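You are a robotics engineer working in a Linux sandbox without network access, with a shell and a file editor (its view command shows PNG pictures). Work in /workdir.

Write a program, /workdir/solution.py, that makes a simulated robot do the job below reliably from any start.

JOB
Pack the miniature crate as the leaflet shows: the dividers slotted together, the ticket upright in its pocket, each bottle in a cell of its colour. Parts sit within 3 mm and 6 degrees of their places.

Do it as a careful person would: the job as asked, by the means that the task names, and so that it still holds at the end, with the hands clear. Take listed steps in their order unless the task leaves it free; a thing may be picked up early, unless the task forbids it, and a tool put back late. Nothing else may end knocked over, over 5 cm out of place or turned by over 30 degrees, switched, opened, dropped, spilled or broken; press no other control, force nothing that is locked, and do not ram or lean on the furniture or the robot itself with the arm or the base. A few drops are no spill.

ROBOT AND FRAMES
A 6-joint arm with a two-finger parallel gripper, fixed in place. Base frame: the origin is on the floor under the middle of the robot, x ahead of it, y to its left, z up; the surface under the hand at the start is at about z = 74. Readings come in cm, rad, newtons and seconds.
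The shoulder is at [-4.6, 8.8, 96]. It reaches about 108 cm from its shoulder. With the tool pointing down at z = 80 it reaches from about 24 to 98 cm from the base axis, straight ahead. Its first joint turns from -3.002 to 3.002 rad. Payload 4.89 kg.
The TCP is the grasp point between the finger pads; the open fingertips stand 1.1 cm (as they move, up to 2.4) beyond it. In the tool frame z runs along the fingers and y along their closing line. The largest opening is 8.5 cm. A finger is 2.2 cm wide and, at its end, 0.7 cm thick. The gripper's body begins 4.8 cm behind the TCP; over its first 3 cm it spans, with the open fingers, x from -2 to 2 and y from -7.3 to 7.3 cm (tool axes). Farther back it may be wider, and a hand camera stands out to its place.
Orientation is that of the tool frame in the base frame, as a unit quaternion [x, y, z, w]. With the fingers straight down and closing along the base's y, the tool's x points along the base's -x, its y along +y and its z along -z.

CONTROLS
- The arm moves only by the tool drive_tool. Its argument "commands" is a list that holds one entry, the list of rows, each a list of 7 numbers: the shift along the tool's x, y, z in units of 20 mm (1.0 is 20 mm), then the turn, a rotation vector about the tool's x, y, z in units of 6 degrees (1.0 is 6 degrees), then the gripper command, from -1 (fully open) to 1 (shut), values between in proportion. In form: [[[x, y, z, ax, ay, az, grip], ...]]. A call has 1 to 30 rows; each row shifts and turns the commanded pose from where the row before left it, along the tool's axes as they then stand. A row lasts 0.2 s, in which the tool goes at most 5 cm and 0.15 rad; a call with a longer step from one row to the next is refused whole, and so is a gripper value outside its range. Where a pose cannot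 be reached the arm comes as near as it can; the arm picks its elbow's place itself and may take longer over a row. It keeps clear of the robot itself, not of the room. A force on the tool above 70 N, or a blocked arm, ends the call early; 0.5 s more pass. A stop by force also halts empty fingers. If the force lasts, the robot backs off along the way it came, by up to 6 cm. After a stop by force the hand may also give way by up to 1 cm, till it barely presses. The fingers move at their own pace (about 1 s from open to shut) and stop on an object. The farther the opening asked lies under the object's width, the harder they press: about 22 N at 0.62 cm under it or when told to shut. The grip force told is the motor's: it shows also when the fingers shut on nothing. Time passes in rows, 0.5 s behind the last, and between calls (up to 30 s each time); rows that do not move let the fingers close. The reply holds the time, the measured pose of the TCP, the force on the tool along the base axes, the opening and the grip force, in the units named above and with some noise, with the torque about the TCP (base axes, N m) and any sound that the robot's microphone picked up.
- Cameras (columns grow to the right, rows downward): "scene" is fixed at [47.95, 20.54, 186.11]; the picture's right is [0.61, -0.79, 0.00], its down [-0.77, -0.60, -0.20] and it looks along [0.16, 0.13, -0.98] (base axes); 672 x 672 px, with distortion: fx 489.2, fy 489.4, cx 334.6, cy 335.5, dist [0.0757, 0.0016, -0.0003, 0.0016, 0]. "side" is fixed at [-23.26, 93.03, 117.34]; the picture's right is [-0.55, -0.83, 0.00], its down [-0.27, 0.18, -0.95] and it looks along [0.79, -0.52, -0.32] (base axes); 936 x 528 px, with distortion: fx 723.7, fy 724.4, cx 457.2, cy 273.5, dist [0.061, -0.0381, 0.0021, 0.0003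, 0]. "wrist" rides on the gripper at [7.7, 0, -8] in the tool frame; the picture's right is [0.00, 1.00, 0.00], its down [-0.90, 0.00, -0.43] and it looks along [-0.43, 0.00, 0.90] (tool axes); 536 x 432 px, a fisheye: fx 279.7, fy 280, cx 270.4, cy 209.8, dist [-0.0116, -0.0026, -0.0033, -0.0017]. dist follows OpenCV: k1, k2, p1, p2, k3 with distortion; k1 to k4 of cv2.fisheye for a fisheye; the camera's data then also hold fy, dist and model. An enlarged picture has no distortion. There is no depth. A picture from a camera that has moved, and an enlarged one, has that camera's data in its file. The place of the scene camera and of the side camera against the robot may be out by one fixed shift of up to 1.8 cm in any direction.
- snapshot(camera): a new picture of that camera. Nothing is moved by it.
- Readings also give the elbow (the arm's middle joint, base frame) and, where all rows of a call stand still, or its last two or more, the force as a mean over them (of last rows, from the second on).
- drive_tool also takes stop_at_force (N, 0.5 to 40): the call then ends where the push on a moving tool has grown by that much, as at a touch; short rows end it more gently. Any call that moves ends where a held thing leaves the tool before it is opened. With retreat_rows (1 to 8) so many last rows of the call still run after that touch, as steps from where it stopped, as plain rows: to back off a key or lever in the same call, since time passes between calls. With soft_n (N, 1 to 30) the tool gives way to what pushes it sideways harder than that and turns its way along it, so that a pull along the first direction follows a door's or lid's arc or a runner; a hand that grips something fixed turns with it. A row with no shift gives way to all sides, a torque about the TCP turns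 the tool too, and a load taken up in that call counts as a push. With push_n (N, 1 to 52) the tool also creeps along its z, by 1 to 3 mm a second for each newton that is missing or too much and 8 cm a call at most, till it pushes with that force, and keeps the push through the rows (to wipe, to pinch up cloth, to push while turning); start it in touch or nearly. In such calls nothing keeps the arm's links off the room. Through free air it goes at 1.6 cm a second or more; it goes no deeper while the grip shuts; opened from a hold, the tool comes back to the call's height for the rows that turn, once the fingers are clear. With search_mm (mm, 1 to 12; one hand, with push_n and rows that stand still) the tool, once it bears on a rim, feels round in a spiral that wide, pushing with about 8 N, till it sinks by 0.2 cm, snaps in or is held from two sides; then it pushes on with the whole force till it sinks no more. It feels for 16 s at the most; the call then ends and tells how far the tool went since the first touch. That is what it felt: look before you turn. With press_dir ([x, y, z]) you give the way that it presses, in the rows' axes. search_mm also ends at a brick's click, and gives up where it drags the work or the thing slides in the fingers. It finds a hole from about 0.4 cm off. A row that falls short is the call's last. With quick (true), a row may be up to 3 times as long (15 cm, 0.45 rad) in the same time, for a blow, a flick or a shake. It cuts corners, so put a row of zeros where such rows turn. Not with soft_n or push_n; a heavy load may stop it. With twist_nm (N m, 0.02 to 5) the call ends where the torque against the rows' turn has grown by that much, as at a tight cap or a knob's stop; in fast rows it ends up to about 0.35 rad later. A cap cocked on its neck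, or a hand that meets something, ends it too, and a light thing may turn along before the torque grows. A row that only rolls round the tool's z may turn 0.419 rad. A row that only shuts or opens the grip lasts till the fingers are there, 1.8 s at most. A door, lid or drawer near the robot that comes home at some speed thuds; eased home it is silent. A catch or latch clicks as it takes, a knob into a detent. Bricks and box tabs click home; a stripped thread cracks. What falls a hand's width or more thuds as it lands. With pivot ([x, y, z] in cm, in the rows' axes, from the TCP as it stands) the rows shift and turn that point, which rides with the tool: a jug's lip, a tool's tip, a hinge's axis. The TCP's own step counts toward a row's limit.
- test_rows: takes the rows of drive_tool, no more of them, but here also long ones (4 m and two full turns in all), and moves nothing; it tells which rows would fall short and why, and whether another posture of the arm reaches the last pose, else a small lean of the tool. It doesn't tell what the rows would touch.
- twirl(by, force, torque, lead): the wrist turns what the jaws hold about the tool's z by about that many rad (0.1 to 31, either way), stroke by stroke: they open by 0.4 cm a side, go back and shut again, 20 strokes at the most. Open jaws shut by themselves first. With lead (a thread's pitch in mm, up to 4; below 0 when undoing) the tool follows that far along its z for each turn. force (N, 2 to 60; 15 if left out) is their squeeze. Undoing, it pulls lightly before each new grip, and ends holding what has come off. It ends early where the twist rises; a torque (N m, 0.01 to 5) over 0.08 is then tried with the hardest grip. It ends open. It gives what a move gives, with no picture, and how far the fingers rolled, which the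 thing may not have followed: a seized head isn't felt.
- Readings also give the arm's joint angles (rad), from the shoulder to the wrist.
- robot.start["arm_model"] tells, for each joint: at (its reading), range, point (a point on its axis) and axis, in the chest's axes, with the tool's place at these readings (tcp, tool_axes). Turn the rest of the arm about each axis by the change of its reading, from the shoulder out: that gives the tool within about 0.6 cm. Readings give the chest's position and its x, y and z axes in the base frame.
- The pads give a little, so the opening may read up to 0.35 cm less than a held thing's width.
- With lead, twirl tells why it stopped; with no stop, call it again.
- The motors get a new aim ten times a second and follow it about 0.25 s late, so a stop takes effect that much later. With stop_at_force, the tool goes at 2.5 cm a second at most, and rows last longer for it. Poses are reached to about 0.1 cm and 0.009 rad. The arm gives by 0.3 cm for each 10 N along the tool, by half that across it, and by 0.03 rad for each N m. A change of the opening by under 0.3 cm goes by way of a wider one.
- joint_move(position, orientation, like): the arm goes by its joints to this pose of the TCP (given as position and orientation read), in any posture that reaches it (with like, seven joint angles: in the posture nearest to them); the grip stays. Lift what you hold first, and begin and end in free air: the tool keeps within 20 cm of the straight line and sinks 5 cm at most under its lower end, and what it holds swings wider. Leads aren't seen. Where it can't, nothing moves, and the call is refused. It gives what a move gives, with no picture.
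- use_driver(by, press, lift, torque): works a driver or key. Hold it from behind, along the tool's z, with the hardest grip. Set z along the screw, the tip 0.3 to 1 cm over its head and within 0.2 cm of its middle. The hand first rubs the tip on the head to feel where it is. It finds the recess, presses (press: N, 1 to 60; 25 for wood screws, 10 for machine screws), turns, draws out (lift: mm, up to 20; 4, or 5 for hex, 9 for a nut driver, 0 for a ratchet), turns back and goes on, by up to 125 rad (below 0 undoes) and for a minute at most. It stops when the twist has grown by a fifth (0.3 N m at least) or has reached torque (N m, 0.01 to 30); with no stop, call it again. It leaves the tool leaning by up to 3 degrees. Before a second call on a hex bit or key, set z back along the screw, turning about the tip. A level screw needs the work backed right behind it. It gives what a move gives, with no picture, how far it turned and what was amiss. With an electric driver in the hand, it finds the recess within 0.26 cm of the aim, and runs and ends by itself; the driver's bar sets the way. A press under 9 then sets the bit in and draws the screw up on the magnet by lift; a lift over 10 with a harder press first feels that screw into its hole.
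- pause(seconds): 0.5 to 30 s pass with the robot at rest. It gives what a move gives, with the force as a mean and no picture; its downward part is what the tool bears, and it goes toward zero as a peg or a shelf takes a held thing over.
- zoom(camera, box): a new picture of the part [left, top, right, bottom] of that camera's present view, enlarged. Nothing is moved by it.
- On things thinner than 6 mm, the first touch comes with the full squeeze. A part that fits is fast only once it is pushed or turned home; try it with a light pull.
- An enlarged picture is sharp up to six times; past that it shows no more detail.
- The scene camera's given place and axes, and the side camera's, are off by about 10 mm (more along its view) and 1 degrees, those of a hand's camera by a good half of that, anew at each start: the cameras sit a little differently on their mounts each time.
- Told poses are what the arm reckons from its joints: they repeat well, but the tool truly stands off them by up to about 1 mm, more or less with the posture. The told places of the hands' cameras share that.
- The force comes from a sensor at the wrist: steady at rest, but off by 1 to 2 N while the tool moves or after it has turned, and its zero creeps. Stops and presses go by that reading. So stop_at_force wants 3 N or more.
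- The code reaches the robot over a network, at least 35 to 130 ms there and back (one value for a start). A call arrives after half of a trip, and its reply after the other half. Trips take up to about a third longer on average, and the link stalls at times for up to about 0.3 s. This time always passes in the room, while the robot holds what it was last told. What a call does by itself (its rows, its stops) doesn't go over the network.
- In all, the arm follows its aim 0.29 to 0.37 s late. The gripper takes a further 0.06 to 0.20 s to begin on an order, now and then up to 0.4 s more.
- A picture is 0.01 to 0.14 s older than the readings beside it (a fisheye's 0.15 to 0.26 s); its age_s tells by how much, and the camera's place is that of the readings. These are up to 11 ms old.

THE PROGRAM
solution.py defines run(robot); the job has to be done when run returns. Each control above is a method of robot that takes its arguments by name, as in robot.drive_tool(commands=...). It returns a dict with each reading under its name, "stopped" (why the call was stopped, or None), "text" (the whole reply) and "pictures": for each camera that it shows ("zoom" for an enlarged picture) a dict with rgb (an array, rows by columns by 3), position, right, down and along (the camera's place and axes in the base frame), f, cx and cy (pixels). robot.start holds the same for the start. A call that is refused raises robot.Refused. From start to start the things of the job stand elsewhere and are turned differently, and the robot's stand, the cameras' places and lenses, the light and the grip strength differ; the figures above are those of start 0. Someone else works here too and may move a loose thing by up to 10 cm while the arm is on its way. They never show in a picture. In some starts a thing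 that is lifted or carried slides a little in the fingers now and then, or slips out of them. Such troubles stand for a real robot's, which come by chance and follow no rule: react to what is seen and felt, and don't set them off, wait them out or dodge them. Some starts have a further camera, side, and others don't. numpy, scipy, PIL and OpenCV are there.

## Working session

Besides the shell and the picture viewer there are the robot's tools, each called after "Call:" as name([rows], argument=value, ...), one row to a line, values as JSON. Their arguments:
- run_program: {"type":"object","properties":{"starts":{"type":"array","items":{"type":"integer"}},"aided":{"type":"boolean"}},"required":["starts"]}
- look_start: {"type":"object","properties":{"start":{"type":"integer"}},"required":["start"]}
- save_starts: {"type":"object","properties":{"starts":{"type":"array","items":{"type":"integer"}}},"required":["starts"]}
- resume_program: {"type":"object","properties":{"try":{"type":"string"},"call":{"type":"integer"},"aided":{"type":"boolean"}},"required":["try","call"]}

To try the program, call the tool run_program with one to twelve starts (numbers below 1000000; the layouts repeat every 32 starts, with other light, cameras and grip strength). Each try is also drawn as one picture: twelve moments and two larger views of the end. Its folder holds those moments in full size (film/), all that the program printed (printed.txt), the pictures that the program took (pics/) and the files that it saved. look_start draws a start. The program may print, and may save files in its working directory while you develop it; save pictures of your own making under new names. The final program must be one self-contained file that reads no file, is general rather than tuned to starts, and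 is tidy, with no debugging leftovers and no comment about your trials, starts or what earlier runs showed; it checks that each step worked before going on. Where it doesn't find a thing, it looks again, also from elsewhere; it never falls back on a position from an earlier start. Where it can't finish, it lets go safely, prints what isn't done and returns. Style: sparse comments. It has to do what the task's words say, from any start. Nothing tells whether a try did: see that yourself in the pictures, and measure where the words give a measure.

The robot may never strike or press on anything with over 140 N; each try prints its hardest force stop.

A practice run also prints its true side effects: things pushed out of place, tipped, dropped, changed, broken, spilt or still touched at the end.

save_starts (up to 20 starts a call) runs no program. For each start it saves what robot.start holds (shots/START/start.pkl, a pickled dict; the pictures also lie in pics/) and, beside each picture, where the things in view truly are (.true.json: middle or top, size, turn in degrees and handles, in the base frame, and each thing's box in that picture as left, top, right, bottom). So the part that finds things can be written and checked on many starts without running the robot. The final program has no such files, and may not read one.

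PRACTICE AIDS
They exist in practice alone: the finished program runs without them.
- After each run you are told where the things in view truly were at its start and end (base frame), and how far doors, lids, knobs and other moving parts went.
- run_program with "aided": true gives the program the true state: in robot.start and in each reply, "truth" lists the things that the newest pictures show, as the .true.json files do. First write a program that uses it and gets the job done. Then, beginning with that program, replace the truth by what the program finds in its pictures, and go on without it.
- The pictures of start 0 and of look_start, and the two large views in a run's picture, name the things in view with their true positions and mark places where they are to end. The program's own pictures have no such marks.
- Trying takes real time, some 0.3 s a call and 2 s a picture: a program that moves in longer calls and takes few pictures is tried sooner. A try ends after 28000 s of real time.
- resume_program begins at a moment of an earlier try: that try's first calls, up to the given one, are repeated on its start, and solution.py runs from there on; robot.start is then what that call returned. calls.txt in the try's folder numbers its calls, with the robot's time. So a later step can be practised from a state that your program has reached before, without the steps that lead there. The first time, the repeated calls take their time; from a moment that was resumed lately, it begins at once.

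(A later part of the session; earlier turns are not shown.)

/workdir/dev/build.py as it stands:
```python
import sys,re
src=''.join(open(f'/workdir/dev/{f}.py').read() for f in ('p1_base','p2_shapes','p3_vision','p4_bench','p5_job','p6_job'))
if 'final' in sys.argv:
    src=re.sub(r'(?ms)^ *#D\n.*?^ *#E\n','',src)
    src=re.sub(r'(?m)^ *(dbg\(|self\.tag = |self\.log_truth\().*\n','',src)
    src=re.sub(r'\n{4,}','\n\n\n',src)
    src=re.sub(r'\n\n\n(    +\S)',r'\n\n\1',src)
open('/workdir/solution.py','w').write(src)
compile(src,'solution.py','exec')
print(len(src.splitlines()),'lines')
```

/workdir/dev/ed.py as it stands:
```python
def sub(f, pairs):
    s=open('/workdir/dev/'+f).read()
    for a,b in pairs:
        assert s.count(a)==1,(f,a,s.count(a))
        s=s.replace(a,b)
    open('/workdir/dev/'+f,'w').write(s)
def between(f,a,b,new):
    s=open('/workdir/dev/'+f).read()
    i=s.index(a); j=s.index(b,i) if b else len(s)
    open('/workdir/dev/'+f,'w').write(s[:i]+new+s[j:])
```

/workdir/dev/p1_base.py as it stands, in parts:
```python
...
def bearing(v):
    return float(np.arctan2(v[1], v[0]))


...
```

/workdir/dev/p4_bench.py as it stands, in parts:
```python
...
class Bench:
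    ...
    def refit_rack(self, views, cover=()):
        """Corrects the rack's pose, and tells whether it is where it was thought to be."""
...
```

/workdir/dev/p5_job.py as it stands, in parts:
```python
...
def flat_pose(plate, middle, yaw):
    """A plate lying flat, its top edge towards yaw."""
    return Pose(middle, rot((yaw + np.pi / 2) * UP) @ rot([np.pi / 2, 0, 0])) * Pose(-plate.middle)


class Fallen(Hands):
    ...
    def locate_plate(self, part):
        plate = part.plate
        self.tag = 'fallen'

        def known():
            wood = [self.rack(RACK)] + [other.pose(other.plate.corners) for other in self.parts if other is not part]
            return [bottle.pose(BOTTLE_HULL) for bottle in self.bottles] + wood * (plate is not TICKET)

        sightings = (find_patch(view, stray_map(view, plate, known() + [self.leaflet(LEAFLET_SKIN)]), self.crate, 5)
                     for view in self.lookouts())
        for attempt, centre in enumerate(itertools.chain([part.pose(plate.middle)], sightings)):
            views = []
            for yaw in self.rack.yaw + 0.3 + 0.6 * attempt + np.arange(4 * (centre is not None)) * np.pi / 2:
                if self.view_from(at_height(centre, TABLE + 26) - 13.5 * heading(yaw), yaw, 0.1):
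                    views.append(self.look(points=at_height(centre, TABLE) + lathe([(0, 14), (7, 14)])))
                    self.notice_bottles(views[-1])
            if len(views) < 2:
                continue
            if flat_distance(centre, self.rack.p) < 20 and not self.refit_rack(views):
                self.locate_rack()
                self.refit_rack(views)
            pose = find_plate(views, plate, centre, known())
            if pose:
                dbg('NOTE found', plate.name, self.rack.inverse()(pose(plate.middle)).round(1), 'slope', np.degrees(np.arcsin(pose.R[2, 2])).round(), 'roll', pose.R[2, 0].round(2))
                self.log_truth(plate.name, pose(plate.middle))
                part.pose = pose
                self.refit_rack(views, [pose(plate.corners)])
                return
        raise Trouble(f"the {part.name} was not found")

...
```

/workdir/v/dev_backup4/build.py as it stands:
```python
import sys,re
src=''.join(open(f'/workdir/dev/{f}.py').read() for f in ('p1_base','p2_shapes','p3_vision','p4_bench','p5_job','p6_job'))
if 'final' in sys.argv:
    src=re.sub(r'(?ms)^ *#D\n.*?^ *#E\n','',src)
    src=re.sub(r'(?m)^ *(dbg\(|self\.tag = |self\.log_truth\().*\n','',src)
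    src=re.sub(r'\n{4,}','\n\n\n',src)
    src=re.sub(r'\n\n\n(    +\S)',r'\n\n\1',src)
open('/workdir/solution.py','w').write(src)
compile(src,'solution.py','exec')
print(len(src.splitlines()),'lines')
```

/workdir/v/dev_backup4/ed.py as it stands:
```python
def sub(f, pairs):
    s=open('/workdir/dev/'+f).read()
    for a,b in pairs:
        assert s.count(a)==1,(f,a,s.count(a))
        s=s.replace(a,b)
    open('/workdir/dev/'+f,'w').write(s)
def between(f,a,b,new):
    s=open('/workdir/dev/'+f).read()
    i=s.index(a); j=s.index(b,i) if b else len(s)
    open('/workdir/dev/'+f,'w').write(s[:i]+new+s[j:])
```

```bash
cd /workdir/runs; sed -n '392,424p;443,475p' 023_start6/log.txt | grep -v 'hook plan' | cut -c1-210; echo; sed -n '598,642p' 023_start14/log.txt | cut -c1-200
```

```text
bottles seen 2 known 15 packed 0
rack refit [-0.16  0.04  0.    0.    0.   -0.  ] 0.74
find_plate 16.6 [25.88, 60.88, 74.17, 2.63, -0.05, 1.58] [ 0.08 -0.18  0.01 -0.02  0.01 -0.07] 0.98 327
ways ['0.01 -0.18', '-0.01 0.94']
NOTE found ticket [ -2.4 -16.7  -0. ] slope 0.0 roll -0.02
    truth batch ticket [25.8, 60.9, 74.1] off [-0.01 -0.03  0.11] yaw 151.0 tilt 90
rack refit [-0. -0.  0.  0.  0.  0.] 0.75
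NOTE pinch; ledge [ 29.8 -12.3   6.5] [7.4 0.  6.5]
route 0 3.0
move [26.05 61.44 86.73] miss [ 0.01  0.02 -0.02] [ 0.001 -0.001  0.001] F [ -0.2   3.9  -1.1 -54.  -10.   16. ] w 8.51 0.1 t 362.4   
move [26.05 61.44 77.3 ] miss [0.02 0.01 0.02] [-0.    -0.002  0.001] F [ -0.8   3.6  -1.  -53.  -20.   18. ] w 6.53 0.1 t 365.6   
move [26.05 61.44 75.5 ] miss [ 0.03 -0.04  0.53] [-0.003 -0.002 -0.001] F [0.5 0.1 1.1 0.  7.  1. ] w 6.53 0.4 t 368.9 stopped in row 13: the force on the tool changed by as much as was ask 6 
move [26.08 61.49 76.17] miss [0.02 0.01 0.01] [-0.    -0.002  0.001] F [ 0.1 -0.2 -0.4  3.   3.  -1. ] w 6.53 0.1 t 370.1   
fingers 4.8999999999999995 -> 4.99 3.2 F [-0.8  1.1  3.4 -3.  -2.   3. ] t 371.5  
fingers 6.5 -> 6.53 0.1 F [ 0.2  0.1 -0.1 -2.   6.   0. ] t 373.2  
MISHAP the fingers missed the fallen ticket call 216
rack refit [ 0.01 -0.03  0.    0.    0.   -0.  ] 0.91
find_plate 19.8 [26.08, 60.72, 74.11, 2.63, 0.01, 1.58] [ 0.01 -0.08  0.04 -0.01  0.    0.01] 0.98 329
ways ['-0.00 -0.16', '0.00 0.90']
NOTE found ticket [ -2.1 -16.7   0. ] slope -0.0 roll -0.0
    truth batch ticket [26.1, 60.8, 74.1] off [0.01 0.04 0.07] yaw 151.0 tilt 90
rack refit [-0. -0.  0.  0.  0. -0.] 0.91
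NOTE pinch; ledge [ 29.8 -12.2   6.5] [7.4 0.  6.5]
route 0 3.0
move [26.37 61.27 86.67] miss [ 0.03 -0.    0.02] [ 0.004 -0.002  0.   ] F [ 0.   0.3 -0.2 -5.   2.   3. ] w 8.51 0.0 t 410.8   
move [26.37 61.27 77.32] miss [0.02 0.01 0.05] [ 0.004 -0.002  0.   ] F [0.1 0.3 0.3 1.  3.  0. ] w 6.53 0.1 t 414.0   
move [26.37 61.27 75.52] miss [0.03 0.03 0.51] [-0.004  0.003 -0.001] F [-0.2 -0.4  1.   1.  -8.   1. ] w 6.53 0.1 t 417.4 stopped in row 13: the force on the tool changed by as much as was ask 6 
move [26.41 61.33 76.17] miss [-0.02 -0.05 -0.03] [-0.005  0.002 -0.001] F [-0.1 -0.1 -0.5 -1.   0.   1. ] w 6.53 0.0 t 418.6   
fingers 4.8999999999999995 -> 5.57 21.5 F [-0.  -0.8  1.8  2.  -5.   0. ] t 420.0   HELD batch ticket [0.01 0.01 2.26] tilt 90 z [74.0, 74.2]
move [26.41 61.33 77.17] miss [ 0.02 -0.03 -0.05] [-0.002 -0.    -0.001] F [-0.4  0.1 -0.9 -5.  -5.   0. ] w 5.57 21.5 t 421.3    HELD batch ticket [-0.01 -0.01  2.32] tilt 90 z [74.8, 75.0]
route 0 3.0
move [56.97 49.66 89.6 ] miss [ 0.05  0.   -0.13] [0.001 0.003 0.001] F [ -0.3  -3.7   0.3  49.    2.  -24. ] w 5.57 21.3 t 427.0    HELD batch ticket [-0.07  0.01  2.25] tilt 90 z [87.2, 87.4]

  pic 59 wrist bottle placed call 332
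    truth round blue miniature [43.5, 70.6, 79.3] off [ 0.12  0.1  -0.  ] yaw -119.0 tilt 0
route 0 3.0
move [57.52 54.54 89.38] miss [ 0.03 -0.04  0.03] [-0.001 -0.002  0.002] F [ 0.5 -1.3 -0.3 22.   9.   3. ] w 8.52 0.1 t 567.3   
  pic 60 wrist bottle hover call 334
bottles seen 1 known 7 packed 5
fit 0.63 [ 0.    0.43 -0.15  0.05  0.    0.  ] 0.54 moved [ 0.1 -0.5  0. ]
    truth round white miniature [61.7, 58.4, 75.8] off [0.02 0.04 0.05] yaw -63.0 tilt 90
NOTE stand up 29.999999999999996 0 1.7 1.8
route 0 2.32
move [59.47 57.24 86.89] miss [-0.01 -0.01 -0.03] [-0.003 -0.006  0.004] F [ -4.3   4.7  -6.1 -78.  -13.   44. ] w 8.52 0.0 t 573.3   
move [59.47 57.24 80.43] miss [-0.05 -0.02 -0.04] [ 0.004 -0.003 -0.001] F [ -4.8   5.5  -6.2 -91.  -15.   54. ] w 5.21 0.0 t 575.2   
move [59.47 57.24 76.83] miss [-0.02  0.    0.03] [-0.001  0.    -0.004] F [-0.3 -0.3 -0.7  1.   1.  -2. ] w 5.21 0.0 t 577.5  6 
fingers 0 -> 3.44 25.2 F [ 0.  -0.3 -0.3 -1.  -3.   1. ] t 578.9   HELD round white miniature [-2.78  0.02 -0.26] tilt 90 z [73.3, 78.2]
move [59.47 57.24 89.83] miss [0.06 0.04 0.03] [ 0.002  0.006 -0.002] F [-0.2 -1.5 -0.6 18.  -2.  -9. ] w 3.44 25.4 t 581.8    HELD round white miniature [-2.82 -0.02 -0.31] tilt 86 z [86.1, 91.7]
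  pic 61 scene bottle hover call 340
route 0 3.0
move [32.58 50.98 89.68] miss [-0.   -0.    0.02] [-0.008 -0.002  0.003] F [ -0.2   0.6  -1.3 -10.    2.    5. ] w 3.44 25.9 t 590.8    HELD round white miniature [-2.78  0.01 -0.32] tilt 90 z [86.1, 
move [32.58 50.98 79.86] miss [ 0.04  0.04 -0.01] [-0.    -0.002 -0.002] F [ -1.5  -0.1  -1.3  -3.  -14.    8. ] w 3.44 25.7 t 593.3    HELD round white miniature [-2.76 -0.   -0.25] tilt 90 z [76.3, 
move [32.58 50.98 75.66] miss [0.04 0.04 1.19] [-0.    -0.002 -0.002] F [  1.1   0.6  -0.1 -12.   18.   -1. ] w 3.44 25.6 t 597.5 stopped in row 18: the force on the tool changed by as much as was ask
fingers 4.84 -> 4.84 0.1 F [  1.    0.8  -0.5 -16.   15.    1. ] t 598.8  
move [34.01 52.39 80.32] miss [-0.01  0.09  0.02] [-0.    -0.002 -0.002] F [ 0.5 -0.1 -0.2  0.   9.  -5. ] w 4.84 0.1 t 600.5   
route 0 3.0
move [37.19 57.99 89.38] miss [-0.01  0.11 -0.04] [ 0.002  0.004 -0.001] F [ 0.3  0.6 -1.2 -9.   1.  -1. ] w 8.52 0.1 t 603.1   
  pic 62 wrist bottle hover call 347
bottles seen 1 known 7 packed 5
fit 0.63 [ 0.    0.71 -0.11  0.08  0.    0.  ] 0.6 moved [-0.   0.1  0. ]
    truth round white miniature [34.4, 52.9, 75.7] off [ 0.05  0.08 -0.05] yaw -44.0 tilt 90
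NOTE stand up 45.0 0 1.7 4.6
route 0 3.0
move [34.8  53.28 86.84] miss [-0.   -0.02 -0.04] [ 0.001 -0.    -0.001] F [  1.2   0.8  -0.7 -14.   19.   -3. ] w 8.52 0.1 t 605.6   
move [34.8  53.28 80.29] miss [ 0.02 -0.01  0.02] [ 0.003  0.001 -0.001] F [ 1.3  0.3  0.2 -2.  13.  -7. ] w 5.24 0.0 t 607.5   
move [34.8  53.28 76.69] miss [0.01 0.05 1.1 ] [ 0.003 -0.012  0.001] F [ -1.2  -0.2   1.5   9.  -19.    4. ] w 5.24 0.0 t 609.7 stopped in row 8: the force on the tool changed by as much as was aske 
fingers 5.2 -> 5.24 0.0 F [ -1.   -0.1   1.2   9.  -14.    1. ] t 610.5  
move [34.8  53.28 80.29] miss [ 0.01  0.02 -0.05] [-0.    -0.    -0.004] F [-0.2 -0.3 -0.3  0.  -1.  -2. ] w 5.24 0.0 t 611.6   
MISHAP the fingers missed the white bottle call 352
move [34.81 53.29 87.52] miss [-0.02 -0.02  0.01] [-0.001 -0.001  0.   ] F [-0.7  0.3 -0.4 -6.  -4.   7. ] w 5.24 0.1 t 613.7   
route 0 3.0
move [50.93 34.32 89.67] miss [-0.05 -0.1   0.09] [-0.     0.002 -0.002] F [ 1.3 -0.8  0.5  7.  11.  -4. ] w 6.04 0.1 t 616.8   
  pic 63 wrist bottle hover call 355
bottles seen 1 known 7 packed 5
fit 0.9 [-0.06 -0.02  0.    0.    0.    0.  ] 0.81 moved [-0.2  0.3  0. ]
move [50.7  34.59 87.69] miss [ 0.04  0.03 -0.04] [-0.001  0.004 -0.002] F [ 1.1 -1.6  0.  26.   9.  -3. ] w 3.64 0.0 t 618.1   
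move [50.7  34.59 84.09] miss [-0.04 -0.   -0.07] [-0.     0.002  0.007] F [ -0.7   1.1   0.4 -16.   -9.    0. ] w 3.64 0.0 t 620.4  6 
fingers 0 -> 1.88 25.7 F [ -0.4   0.7   0.7 -13.   -6.    0. ] t 621.9   HELD round blue miniature [-10.48  -2.83   5.14] tilt 0 z [74.0, 83.8]
```

```bash
cd /workdir/dev; python3 - <<'EOF'
from ed import *
sub('p5_job.py',[("                part.pose = pose\n                self.refit_rack(views, [pose(plate.corners)])",
"                part.pose = flat_pose(plate, pose(plate.middle), bearing(pose.R[:, 2])) if pose.R[2, 1] > 0.9993 else pose\n                self.refit_rack(views, [pose(plate.corners)])")])
EOF
python3 build.py; mkdir -p /workdir/v/dev_backup5; cp *.py /workdir/v/dev_backup5; df -h /workdir | tail -1; du -sh /workdir/runs
```

```text
1867 lines
/dev/vda        252G  2.9G   79G   4% /
1.4G	/workdir/runs
```

Call:
run_program(starts=[32,33,34,35,36,37,38,39], aided=true)

```text
start 32: the program ran to its end; ended at 659 s after 365 calls; force stops 0; side effects: none; picture: runs/024_start32/film.png
truly, at the start (base frame, cm): long divider middle [41.2, 72.3, 77.6], turned -21.0 degrees; long divider middle [42.6, 76.1, 77.6], turned -21.0 degrees; short divider middle [37.0, 61.1, 77.6], turned -21.0 degrees; short divider middle [38.4, 64.8, 77.6], turned -21.0 degrees; short divider middle [39.8, 68.6, 77.6], turned -21.0 degrees; batch ticket middle [35.7, 57.4, 77.9], turned -21.0 degrees; round red miniature middle [89.4, 32.8, 78.9], turned 159.0 degrees; round blue miniature middle [73.4, 51.8, 78.9], turned -11.0 degrees; round white miniature middle [78.9, 29.4, 78.9], turned -180.0 degrees; round red miniature middle [78.5, 43.3, 78.9], turned 129.0 degrees; round blue miniature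 middle [55.0, 28.8, 78.9], turned 65.0 degrees; round white miniature middle [84.3, 45.5, 78.9], turned 46.0 degrees; round red miniature middle [60.2, 15.7, 78.9], turned -170.0 degrees; round blue miniature middle [80.5, 17.8, 78.9], turned -119.0 degrees; round white miniature middle [68.2, 31.3, 78.9], turned 4.0 degrees; round red miniature middle [100.3, 43.3, 78.9], turned 10.0 degrees
truly, at the end (base frame, cm): long divider middle [53.4, 50.5, 77.4], turned -45.0 degrees; long divider middle [56.3, 53.4, 77.4], turned -45.0 degrees; short divider middle [51.9, 54.8, 77.4], turned 45.0 degrees; short divider middle [57.7, 49.0, 77.4], turned 45.0 degrees; short divider middle [54.7, 51.9, 77.4], turned 45.0 degrees; batch ticket middle [49.9, 47.1, 78.7], turned -46.0 degrees; round red miniature middle [56.3, 50.5, 79.3], turned -171.0 degrees; round blue miniature middle [50.5, 56.2, 79.3], turned 49.0 degrees; round white miniature middle [47.6, 53.5, 79.3], turned -150.0 degrees; round red miniature middle [53.4, 59.2, 79.3], turned 144.0 degrees; round blue miniature middle [59.1, 47.6, 79.3], turned 80.0 degrees; round white miniature middle [56.2, 44.8, 79.3], turned 61.0 degrees; round red miniature middle [62.2, 50.5, 79.3], turned -140.0 degrees; round blue miniature middle [53.3, 47.6, 79.3], turned -88.0 degrees; round white miniature middle [53.4, 53.4, 79.3], turned 19.0 degrees; round red miniature middle [50.6, 50.5, 79.3], turned 55.0 degrees
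The crate is packed.

start 33: the program ran to its end; ended at 688 s after 373 calls; force stops 0; side effects: none; picture: runs/024_start33/film.png
truly, at the start (base frame, cm): long divider middle [35.0, 82.0, 77.6], turned -29.0 degrees; long divider middle [36.9, 85.5, 77.6], turned -29.0 degrees; short divider middle [29.2, 71.5, 77.6], turned -29.0 degrees; short divider middle [31.2, 75.0, 77.6], turned -29.0 degrees; short divider middle [33.1, 78.5, 77.6], turned -29.0 degrees; batch ticket middle [27.3, 68.1, 77.9], turned -29.0 degrees; round red miniature middle [61.2, 24.6, 78.9], turned 166.0 degrees; round blue miniature middle [50.9, 39.4, 78.9], turned -111.0 degrees; round white miniature middle [66.1, 31.7, 78.9], turned 102.0 degrees; round red miniature middle [56.0, 66.4, 78.9], turned -135.0 degrees; round blue miniature middle [44.0, 32.7, 78.9], turned 155.0 degrees; round white miniature middle [78.5, 54.6, 78.9], turned 159.0 degrees; round red miniature middle [59.0, 60.2, 78.9], turned -30.0 degrees; round blue miniature middle [84.2, 29.5, 78.9], turned 155.0 degrees; round white miniature middle [73.9, 17.9, 78.9], turned 148.0 degrees; round red miniature middle [76.5, 45.5, 78.9], turned -158.0 degrees
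truly, at the end (base frame, cm): long divider middle [42.8, 54.0, 77.4], turned -45.0 degrees; long divider middle [45.6, 56.9, 77.4], turned -45.0 degrees; short divider middle [41.3, 58.4, 77.4], turned 45.0 degrees; short divider middle [47.1, 52.6, 77.4], turned -135.0 degrees; short divider middle [44.1, 55.4, 77.4], turned -135.0 degrees; batch ticket middle [39.3, 50.5, 78.7], turned -44.0 degrees; round red miniature middle [39.8, 54.0, 79.3], turned -149.0 degrees; round blue miniature middle [45.5, 59.8, 79.3], turned -96.0 degrees; round white miniature middle [48.4, 56.8, 79.3], turned 132.0 degrees; round red miniature middle [51.4, 54.1, 79.3], turned -135.0 degrees; round blue miniature middle [48.5, 51.1, 79.3], turned 170.0 degrees; round white miniature middle [42.7, 56.8, 79.3], turned 159.0 degrees; round red miniature middle [42.7, 62.7, 79.3], turned -15.0 degrees; round blue miniature middle [42.7, 51.1, 79.3], turned -175.0 degrees; round white miniature middle [45.7, 48.1, 79.3], turned 148.0 degrees; round red miniature middle [45.6, 54.0, 79.3], turned -98.0 degrees
The crate is packed.

start 34: the program ran to its end; ended at 663 s after 380 calls; force stops 0; side effects: none; picture: runs/024_start34/film.png
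truly, at the start (base frame, cm): long divider middle [33.8, 87.7, 77.6], turned -62.0 degrees; long divider middle [37.3, 89.6, 77.6], turned -62.0 degrees; short divider middle [23.2, 82.1, 77.6], turned -62.0 degrees; short divider middle [26.7, 84.0, 77.6], turned -62.0 degrees; short divider middle [30.2, 85.9, 77.6], turned -62.0 degrees; batch ticket middle [19.7, 80.3, 77.9], turned -62.0 degrees; round red miniature middle [51.3, 28.7, 78.9], turned 7.0 degrees; round blue miniature middle [63.4, 66.9, 78.9], turned 99.0 degrees; round white miniature middle [48.9, 75.2, 78.9], turned 33.0 degrees; round red miniature middle [52.5, 43.4, 78.9], turned 115.0 degrees; round blue miniature middle [39.9, 48.8, 78.9], turned -105.0 degrees; round white miniature middle [77.4, 48.2, 78.9], turned 4.0 degrees; round red miniature middle [64.1, 28.8, 78.9], turned -10.0 degrees; round blue miniature middle [54.4, 58.7, 78.9], turned -86.0 degrees; round white miniature middle [70.5, 52.6, 78.9], turned 62.0 degrees; round red miniature middle [64.8, 57.4, 78.9], turned 124.0 degrees
truly, at the end (base frame, cm): long divider middle [39.3, 64.7, 77.4], turned -45.0 degrees; long divider middle [42.2, 67.6, 77.4], turned -45.0 degrees; short divider middle [37.8, 69.1, 77.4], turned -135.0 degrees; short divider middle [43.6, 63.3, 77.4], turned -135.0 degrees; short divider middle [40.7, 66.2, 77.4], turned -135.0 degrees; batch ticket middle [35.8, 61.3, 78.7], turned -45.0 degrees; round red miniature middle [42.2, 64.7, 79.3], turned 37.0 degrees; round blue miniature middle [45.1, 61.7, 79.3], turned 144.0 degrees; round white miniature middle [45.1, 67.8, 79.3], turned 33.0 degrees; round red miniature middle [39.4, 73.4, 79.3], turned 145.0 degrees; round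 blue miniature middle [36.4, 70.4, 79.3], turned -45.0 degrees; round white miniature middle [42.3, 58.9, 79.3], turned -12.0 degrees; round red miniature middle [36.4, 64.7, 79.3], turned -10.0 degrees; round blue miniature middle [42.3, 70.6, 79.3], turned -70.0 degrees; round white miniature middle [39.4, 67.7, 79.3], turned 77.0 degrees; round red miniature middle [48.1, 64.8, 79.3], turned 139.0 degrees
Trying again: the blue bottle is not where it was.
The crate is packed.

start 35: the program ran to its end; ended at 659 s after 379 calls; force stops 0; side effects: none; picture: runs/024_start35/film.png
truly, at the start (base frame, cm): long divider middle [31.4, 73.6, 77.6], turned -16.0 degrees; long divider middle [32.5, 77.4, 77.6], turned -16.0 degrees; short divider middle [28.1, 62.0, 77.6], turned -16.0 degrees; short divider middle [29.2, 65.9, 77.6], turned -16.0 degrees; short divider middle [30.3, 69.7, 77.6], turned -16.0 degrees; batch ticket middle [27.1, 58.3, 77.9], turned -16.0 degrees; round red miniature middle [75.2, 52.8, 78.9], turned -24.0 degrees; round blue miniature middle [69.7, 61.6, 78.9], turned -65.0 degrees; round white miniature middle [89.7, 34.7, 78.9], turned 139.0 degrees; round red miniature middle [39.3, 45.2, 78.9], turned -92.0 degrees; round blue miniature middle [94.0, 40.2, 78.9], turned 21.0 degrees; round white miniature middle [65.3, 37.8, 78.9], turned 61.0 degrees; round red miniature middle [54.6, 33.8, 78.9], turned -74.0 degrees; round blue miniature middle [85.0, 31.5, 78.9], turned -123.0 degrees; round white miniature middle [82.8, 50.2, 78.9], turned -103.0 degrees; round red miniature middle [72.7, 40.2, 78.9], turned -2.0 degrees
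truly, at the end (base frame, cm): long divider middle [53.5, 50.5, 77.4], turned -45.0 degrees; long divider middle [56.3, 53.5, 77.4], turned -45.0 degrees; short divider middle [52.0, 54.9, 77.4], turned 45.0 degrees; short divider middle [57.8, 49.1, 77.4], turned 45.0 degrees; short divider middle [54.9, 52.0, 77.4], turned 45.0 degrees; batch ticket middle [50.0, 47.2, 78.7], turned -43.0 degrees; round red miniature middle [56.4, 50.5, 79.3], turned -24.0 degrees; round blue miniature middle [50.5, 56.5, 79.3], turned -20.0 degrees; round white miniature middle [47.5, 53.4, 79.3], turned 140.0 degrees; round red miniature middle [53.5, 59.3, 79.3], turned -92.0 degrees; round blue miniature middle [53.4, 47.6, 79.3], turned 21.0 degrees; round white miniature middle [59.3, 53.5, 79.3], turned 76.0 degrees; round red miniature middle [62.2, 50.5, 79.3], turned -58.0 degrees; round blue miniature middle [59.2, 47.5, 79.3], turned -108.0 degrees; round white miniature middle [53.4, 53.5, 79.3], turned -103.0 degrees; round red miniature middle [50.7, 50.6, 79.3], turned 73.0 degrees
The crate is packed.

start 36: the program ran to its end; ended at 677 s after 382 calls; force stops 0; side effects: none; picture: runs/024_start36/film.png
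truly, at the start (base frame, cm): long divider middle [24.4, 92.8, 77.6], turned -44.0 degrees; long divider middle [27.2, 95.7, 77.6], turned -44.0 degrees; short divider middle [16.1, 84.2, 77.6], turned -44.0 degrees; short divider middle [18.9, 87.1, 77.6], turned -44.0 degrees; short divider middle [21.6, 90.0, 77.6], turned -44.0 degrees; batch ticket middle [13.4, 81.3, 77.9], turned -44.0 degrees; round red miniature middle [32.9, 56.7, 78.9], turned 124.0 degrees; round blue miniature middle [52.5, 30.4, 78.9], turned -62.0 degrees; round white miniature middle [59.4, 65.2, 78.9], turned 94.0 degrees; round red miniature middle [28.5, 79.8, 78.9], turned -42.0 degrees; round blue miniature middle [37.3, 51.3, 78.9], turned -81.0 degrees; round white miniature middle [68.7, 63.9, 78.9], turned 35.0 degrees; round red miniature middle [69.5, 33.7, 78.9], turned -17.0 degrees; round blue miniature middle [59.2, 39.9, 78.9], turned -75.0 degrees; round white miniature middle [76.5, 51.2, 78.9], turned -91.0 degrees; round red miniature middle [50.7, 52.7, 78.9], turned -175.0 degrees
truly, at the end (base frame, cm): long divider middle [39.2, 64.8, 77.4], turned -45.0 degrees; long divider middle [42.1, 67.7, 77.4], turned -45.0 degrees; short divider middle [37.7, 69.1, 77.4], turned -135.0 degrees; short divider middle [43.5, 63.3, 77.4], turned -135.0 degrees; short divider middle [40.7, 66.2, 77.4], turned 45.0 degrees; batch ticket middle [35.8, 61.3, 78.7], turned -46.0 degrees; round red miniature middle [39.3, 73.6, 79.3], turned 124.0 degrees; round blue miniature middle [39.2, 61.7, 79.3], turned -78.0 degrees; round white miniature middle [45.1, 67.6, 79.3], turned 109.0 degrees; round red miniature middle [36.3, 64.8, 79.3], turned -72.0 degrees;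 round blue miniature middle [42.1, 70.6, 79.3], turned -81.0 degrees; round white miniature middle [39.3, 67.6, 79.3], turned 35.0 degrees; round red miniature middle [42.0, 64.7, 79.3], turned 13.0 degrees; round blue miniature middle [45.0, 61.8, 79.3], turned -45.0 degrees; round white miniature middle [33.5, 67.7, 79.3], turned -61.0 degrees; round red miniature middle [47.9, 64.8, 79.3], turned -160.0 degrees
The crate is packed.

start 37: the program ran to its end; ended at 717 s after 394 calls; force stops 0; side effects: none; picture: runs/024_start37/film.png
truly, at the start (base frame, cm): long divider middle [29.4, 72.3, 77.6], turned -46.0 degrees; long divider middle [32.3, 75.1, 77.6], turned -46.0 degrees; short divider middle [20.7, 64.0, 77.6], turned -46.0 degrees; short divider middle [23.6, 66.8, 77.6], turned -46.0 degrees; short divider middle [26.5, 69.6, 77.6], turned -46.0 degrees; batch ticket middle [17.9, 61.3, 77.9], turned -46.0 degrees; round red miniature middle [61.2, 40.6, 78.9], turned -146.0 degrees; round blue miniature middle [87.7, 51.9, 78.9], turned -109.0 degrees; round white miniature middle [46.8, 39.2, 78.9], turned 14.0 degrees; round red miniature middle [69.2, 59.8, 78.9], turned 127.0 degrees; round blue miniature middle [38.3, 32.2, 78.9], turned -25.0 degrees; round white miniature middle [68.5, 44.3, 78.9], turned 5.0 degrees; round red miniature middle [61.8, 67.4, 78.9], turned 178.0 degrees; round blue miniature middle [78.6, 36.9, 78.9], turned -23.0 degrees; round white miniature middle [44.8, 73.1, 78.9], turned -16.0 degrees; round red miniature middle [60.4, 17.5, 78.9], turned -13.0 degrees
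truly, at the end (base frame, cm): long divider middle [49.9, 54.1, 77.4], turned -45.0 degrees; long divider middle [52.8, 57.0, 77.4], turned -45.0 degrees; short divider middle [48.5, 58.5, 77.4], turned -135.0 degrees; short divider middle [54.3, 52.7, 77.4], turned -135.0 degrees; short divider middle [51.4, 55.6, 77.4], turned -135.0 degrees; batch ticket middle [46.6, 50.7, 78.7], turned -45.0 degrees; round red miniature middle [58.5, 54.1, 79.3], turned -131.0 degrees; round blue miniature middle [50.0, 51.2, 79.3], turned -124.0 degrees; round white miniature middle [55.6, 57.0, 79.3], turned 28.0 degrees; round red miniature middle [52.9, 54.2, 79.3], turned 128.0 degrees; round blue miniature middle [52.9, 59.8, 79.3], turned -9.0 degrees; round white miniature middle [44.1, 56.9, 79.3], turned 80.0 degrees; round red miniature middle [50.0, 62.8, 79.3], turned 178.0 degrees; round blue miniature middle [55.9, 51.3, 79.3], turned -8.0 degrees; round white miniature middle [49.9, 57.1, 79.3], turned -61.0 degrees; round red miniature middle [47.0, 54.2, 79.3], turned 33.0 degrees
Trying again: it slipped out of the fingers.
The crate is packed.

start 38: the program ran to its end; ended at 684 s after 381 calls; force stops 0; side effects: none; picture: runs/024_start38/film.png
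truly, at the start (base frame, cm): long divider middle [38.3, 80.1, 77.6], turned -27.0 degrees; long divider middle [40.1, 83.6, 77.6], turned -27.0 degrees; short divider middle [32.9, 69.4, 77.6], turned -27.0 degrees; short divider middle [34.7, 72.9, 77.6], turned -27.0 degrees; short divider middle [36.5, 76.5, 77.6], turned -27.0 degrees; batch ticket middle [31.1, 65.9, 77.9], turned -27.0 degrees; round red miniature middle [83.7, 45.9, 78.9], turned -117.0 degrees; round blue miniature middle [76.1, 35.0, 78.9], turned -1.0 degrees; round white miniature middle [80.6, 39.9, 78.9], turned -13.0 degrees; round red miniature middle [71.6, 54.9, 78.9], turned 11.0 degrees; round blue miniature middle [44.7, 40.2, 78.9], turned -161.0 degrees; round white miniature middle [71.1, 25.2, 78.9], turned -67.0 degrees; round red miniature middle [68.4, 31.1, 78.9], turned -133.0 degrees; round blue miniature middle [67.0, 49.5, 78.9], turned -93.0 degrees; round white miniature middle [53.5, 37.8, 78.9], turned 125.0 degrees; round red miniature middle [46.8, 33.4, 78.9], turned 73.0 degrees
truly, at the end (base frame, cm): long divider middle [49.9, 54.0, 77.4], turned -45.0 degrees; long divider middle [52.8, 56.9, 77.4], turned -45.0 degrees; short divider middle [48.5, 58.4, 77.4], turned 45.0 degrees; short divider middle [54.2, 52.5, 77.4], turned -135.0 degrees; short divider middle [51.4, 55.4, 77.4], turned -135.0 degrees; batch ticket middle [46.4, 50.6, 78.7], turned -46.0 degrees; round red miniature middle [47.0, 54.1, 79.3], turned -87.0 degrees; round blue miniature middle [49.9, 51.3, 79.3], turned 14.0 degrees; round white miniature middle [49.9, 57.0, 79.3], turned 2.0 degrees; round red miniature middle [49.9, 62.8, 79.3], turned 26.0 degrees; round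 blue miniature middle [47.0, 59.8, 79.3], turned -116.0 degrees; round white miniature middle [44.0, 57.0, 79.3], turned -26.0 degrees; round red miniature middle [52.8, 54.0, 79.3], turned -102.0 degrees; round blue miniature middle [55.7, 51.2, 79.3], turned -78.0 degrees; round white miniature middle [55.7, 56.9, 79.3], turned 140.0 degrees; round red miniature middle [58.6, 54.1, 79.3], turned 88.0 degrees
The crate is packed.

start 39: the program ran to its end; ended at 665 s after 373 calls; force stops 0; side effects: none; picture: runs/024_start39/film.png
truly, at the start (base frame, cm): long divider middle [30.2, 66.6, 77.6], turned -48.0 degrees; long divider middle [33.2, 69.3, 77.6], turned -48.0 degrees; short divider middle [21.2, 58.6, 77.6], turned -48.0 degrees; short divider middle [24.2, 61.3, 77.6], turned -48.0 degrees; short divider middle [27.2, 64.0, 77.6], turned -48.0 degrees; batch ticket middle [18.3, 56.1, 77.9], turned -48.0 degrees; round red miniature middle [61.3, 37.1, 78.9], turned -168.0 degrees; round blue miniature middle [73.9, 40.4, 78.9], turned 42.0 degrees; round white miniature middle [53.6, 23.9, 78.9], turned -155.0 degrees; round red miniature middle [50.7, 57.1, 78.9], turned 47.0 degrees; round blue miniature middle [51.4, 17.2, 78.9], turned -175.0 degrees; round white miniature middle [55.0, 33.0, 78.9], turned -125.0 degrees; round red miniature middle [88.9, 42.0, 78.9], turned -22.0 degrees; round blue miniature middle [74.8, 22.8, 78.9], turned -46.0 degrees; round white miniature middle [59.2, 51.1, 78.9], turned 40.0 degrees; round red miniature middle [36.9, 34.5, 78.9], turned -41.0 degrees
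truly, at the end (base frame, cm): long divider middle [42.8, 47.0, 77.4], turned -45.0 degrees; long divider middle [45.8, 49.9, 77.4], turned -45.0 degrees; short divider middle [41.4, 51.4, 77.4], turned -135.0 degrees; short divider middle [47.2, 45.6, 77.4], turned -135.0 degrees; short divider middle [44.3, 48.5, 77.4], turned -135.0 degrees; batch ticket middle [39.4, 43.7, 78.7], turned -46.0 degrees; round red miniature middle [45.8, 46.9, 79.3], turned -153.0 degrees; round blue miniature middle [40.1, 52.8, 79.3], turned 27.0 degrees; round white miniature middle [37.1, 49.9, 79.3], turned -155.0 degrees; round red miniature middle [42.9, 55.6, 79.3], turned 47.0 degrees; round blue miniature middle [48.7, 44.1, 79.3], turned -145.0 degrees; round white miniature middle [42.9, 49.8, 79.3], turned -80.0 degrees; round red miniature middle [39.9, 47.2, 79.3], turned -22.0 degrees; round blue miniature middle [42.9, 44.1, 79.3], turned -61.0 degrees; round white miniature middle [48.7, 49.9, 79.3], turned 40.0 degrees; round red miniature middle [51.7, 47.0, 79.3], turned -41.0 degrees
The crate is packed.
```

```bash
cd /workdir/dev; python3 ev.py 24 | grep -v -E 'slide .*(17\.[0-9]+|13\.[0-9]+|9\.[89][0-9]*)\]' | cut -c1-160; grep -n -B12 -A14 MISHAP /workdir/runs/024_start34/log.txt | cut -c1-170
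```

```text
== /workdir/runs/024_start32
433  slide long divider [2.04, -2.25, 15.17] -> [2.04, -2.25, 11.82] tilt 0 t 397.4 400.9
434  slide long divider [2.04, -2.25, 11.82] -> [2.09, -2.25, 7.11] tilt 0 t 400.9 403.9
  end t 659.0
== /workdir/runs/024_start33
618 fit 0.93 [-0.01 -0.05  0.    0.    0.    0.  ] 0.81 moved [0.1 1.6 0. ]
  end t 687.6
== /workdir/runs/024_start34
544 MISHAP the blue bottle is not where it was call 306 t 516.5
575  slide round blue miniature [-5.32, 14.76, 3.9] -> [-0.66, 0.04, 18.2] tilt 0 t 550.2 555.7
578  slide round blue miniature [1.53, 0.14, 10.56] -> [2.78, 0.16, 6.17] tilt 0 t 561.3 564.4
  end t 662.8
== /workdir/runs/024_start35
  end t 659.1
== /workdir/runs/024_start36
633  slide round blue miniature [-31.48, -5.61, -4.08] -> [-7.3, -2.62, 16.32] tilt 0 t 645.8 651.0
634  slide round blue miniature [-7.3, -2.62, 16.32] -> [-6.14, -2.62, 12.0] tilt 0 t 651.0 653.1
635  slide round blue miniature [-6.14, -2.62, 12.0] -> [-5.27, -2.69, 8.71] tilt 0 t 653.1 656.7
636  slide round blue miniature [-5.27, -2.69, 8.71] -> [-3.99, -2.67, 4.25] tilt 0 t 656.7 659.6
  end t 676.9
== /workdir/runs/024_start37
233  slide short divider [-0.1, 0.08, 2.38] -> [-0.07, -0.02, 3.54] tilt 1 t 201.8 208.8
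276  gap 1.22 catches 0
278  gap 1.17 catches 0
641 MISHAP it slipped out of the fingers call 369 t 668.6
647 NOTE strays 0 0 t 673.4
  end t 717.0
== /workdir/runs/024_start38
280  gap 0.34 catches 0
635  slide round blue miniature [2.92, 2.99, 9.78] -> [3.08, -2.79, 5.24] tilt 0 t 665.4 668.4
  end t 684.1
== /workdir/runs/024_start39
337  gap -0.02 catches 1
  end t 664.9
533-gap 0.00011504657064165258
534-fingers 2.7 -> 2.73 0.1 F [-0.2 -0.1  0.6  4.  -1.  -1. ] t 510.7  
535-move [42.27 64.8  88.37] miss [ 0.02 -0.02  0.1 ] [-0.007  0.     0.002] F [ 0.3 -0.3 -0.4  5.   4.  -5. ] w 2.73 0.1 t 512.4   
536-move [42.27 64.8  91.37] miss [-0.01 -0.01  0.09] [-0.007  0.     0.002] F [-0.2  0.3  0.4 -7.  -4.  -4. ] w 6.0 0.1 t 513.7   
537-  pic 54 wrist bottle placed call 303
538-    truth round red miniature [42.2, 64.7, 79.3] off [-0.02 -0.09 -0.  ] yaw 37.0 tilt 0
539-route 0 3.0
540-move [58.05 73.73 89.38] miss [ 0.09 -0.05  0.  ] [-0.    -0.001  0.   ] F [ 0.3 -0.6  0.1 10.  -1.   0. ] w 8.53 0.0 t 516.5   
541-  pic 55 wrist bottle hover call 305
542-bottles seen 1 known 5 packed 7
543-  pic 56 wrist bottle hover call 306
544-bottles seen 1 known 5 packed 7
545:MISHAP the blue bottle is not where it was call 306
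546-move [58.11 73.69 89.38] miss [ 0.02 -0.01  0.  ] [-0.001 -0.002  0.   ] F [ 0.  -1.1 -0.1 15.   4.   1. ] w 8.53 0.0 t 518.1   
547-route 0 3.0
548-move [63.55 66.9  89.67] miss [-0.02  0.01 -0.02] [-0.     0.004  0.001] F [ 0.  -0.7  0.   9.   3.  -2. ] w 6.0 0.0 t 519.7   
549-  pic 57 wrist bottle hover call 309
550-bottles seen 1 known 5 packed 7
551-fit 0.69 [ 0.07 -0.05  0.    0.    0.    0.  ] 0.67 moved [-0.1  0.1  0. ]
552-    truth round blue miniature [63.4, 66.9, 78.9] off [-0.1  -0.06  0.  ] yaw 99.0 tilt 0
553-move [63.5  66.96 87.69] miss [-0.03  0.06  0.03] [ 0.002 -0.005  0.001] F [-0.4  0.2 -0.1 -2.  -4.  -4. ] w 3.6 0.0 t 521.0   
554-move [63.5  66.96 84.09] miss [ 0.01 -0.06 -0.01] [-0.003  0.003  0.001] F [ 0.2 -0.3  0.3  4.   3.   1. ] w 3.6 0.0 t 523.3  6 
555-fingers 0 -> 1.97 41.9 F [-0.1 -0.4  0.5  7.  -2.   0. ] t 524.8   HELD round blue miniature [-0.1   0.06  5.19] tilt 0 z [74.0, 83.8]
556-route 0 3.0
557-move [45.17 61.86 96.89] miss [0.04 0.   0.03] [-0.001 -0.003 -0.001] F [ 0.9  0.  -0.5  2.  10.   0. ] w 1.97 42.0 t 528.7    HELD round blue miniature [-0.11  0.04 
558-move [45.17 61.86 92.49] miss [-0.   -0.02  0.03] [0.001 0.005 0.001] F [ 0.4 -0.2 -0.1  3.   3.   0. ] w 1.97 41.8 t 530.8    HELD round blue miniature [-0.01  0.03 
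559-move [45.17 61.86 89.09] miss [ 0.05 -0.09  0.04] [0.001 0.005 0.001] F [-0.1  0.4 -1.3 -6.  -2.   1. ] w 1.97 41.7 t 534.3  5  HELD round blue miniature [-0.06 -0.04
```

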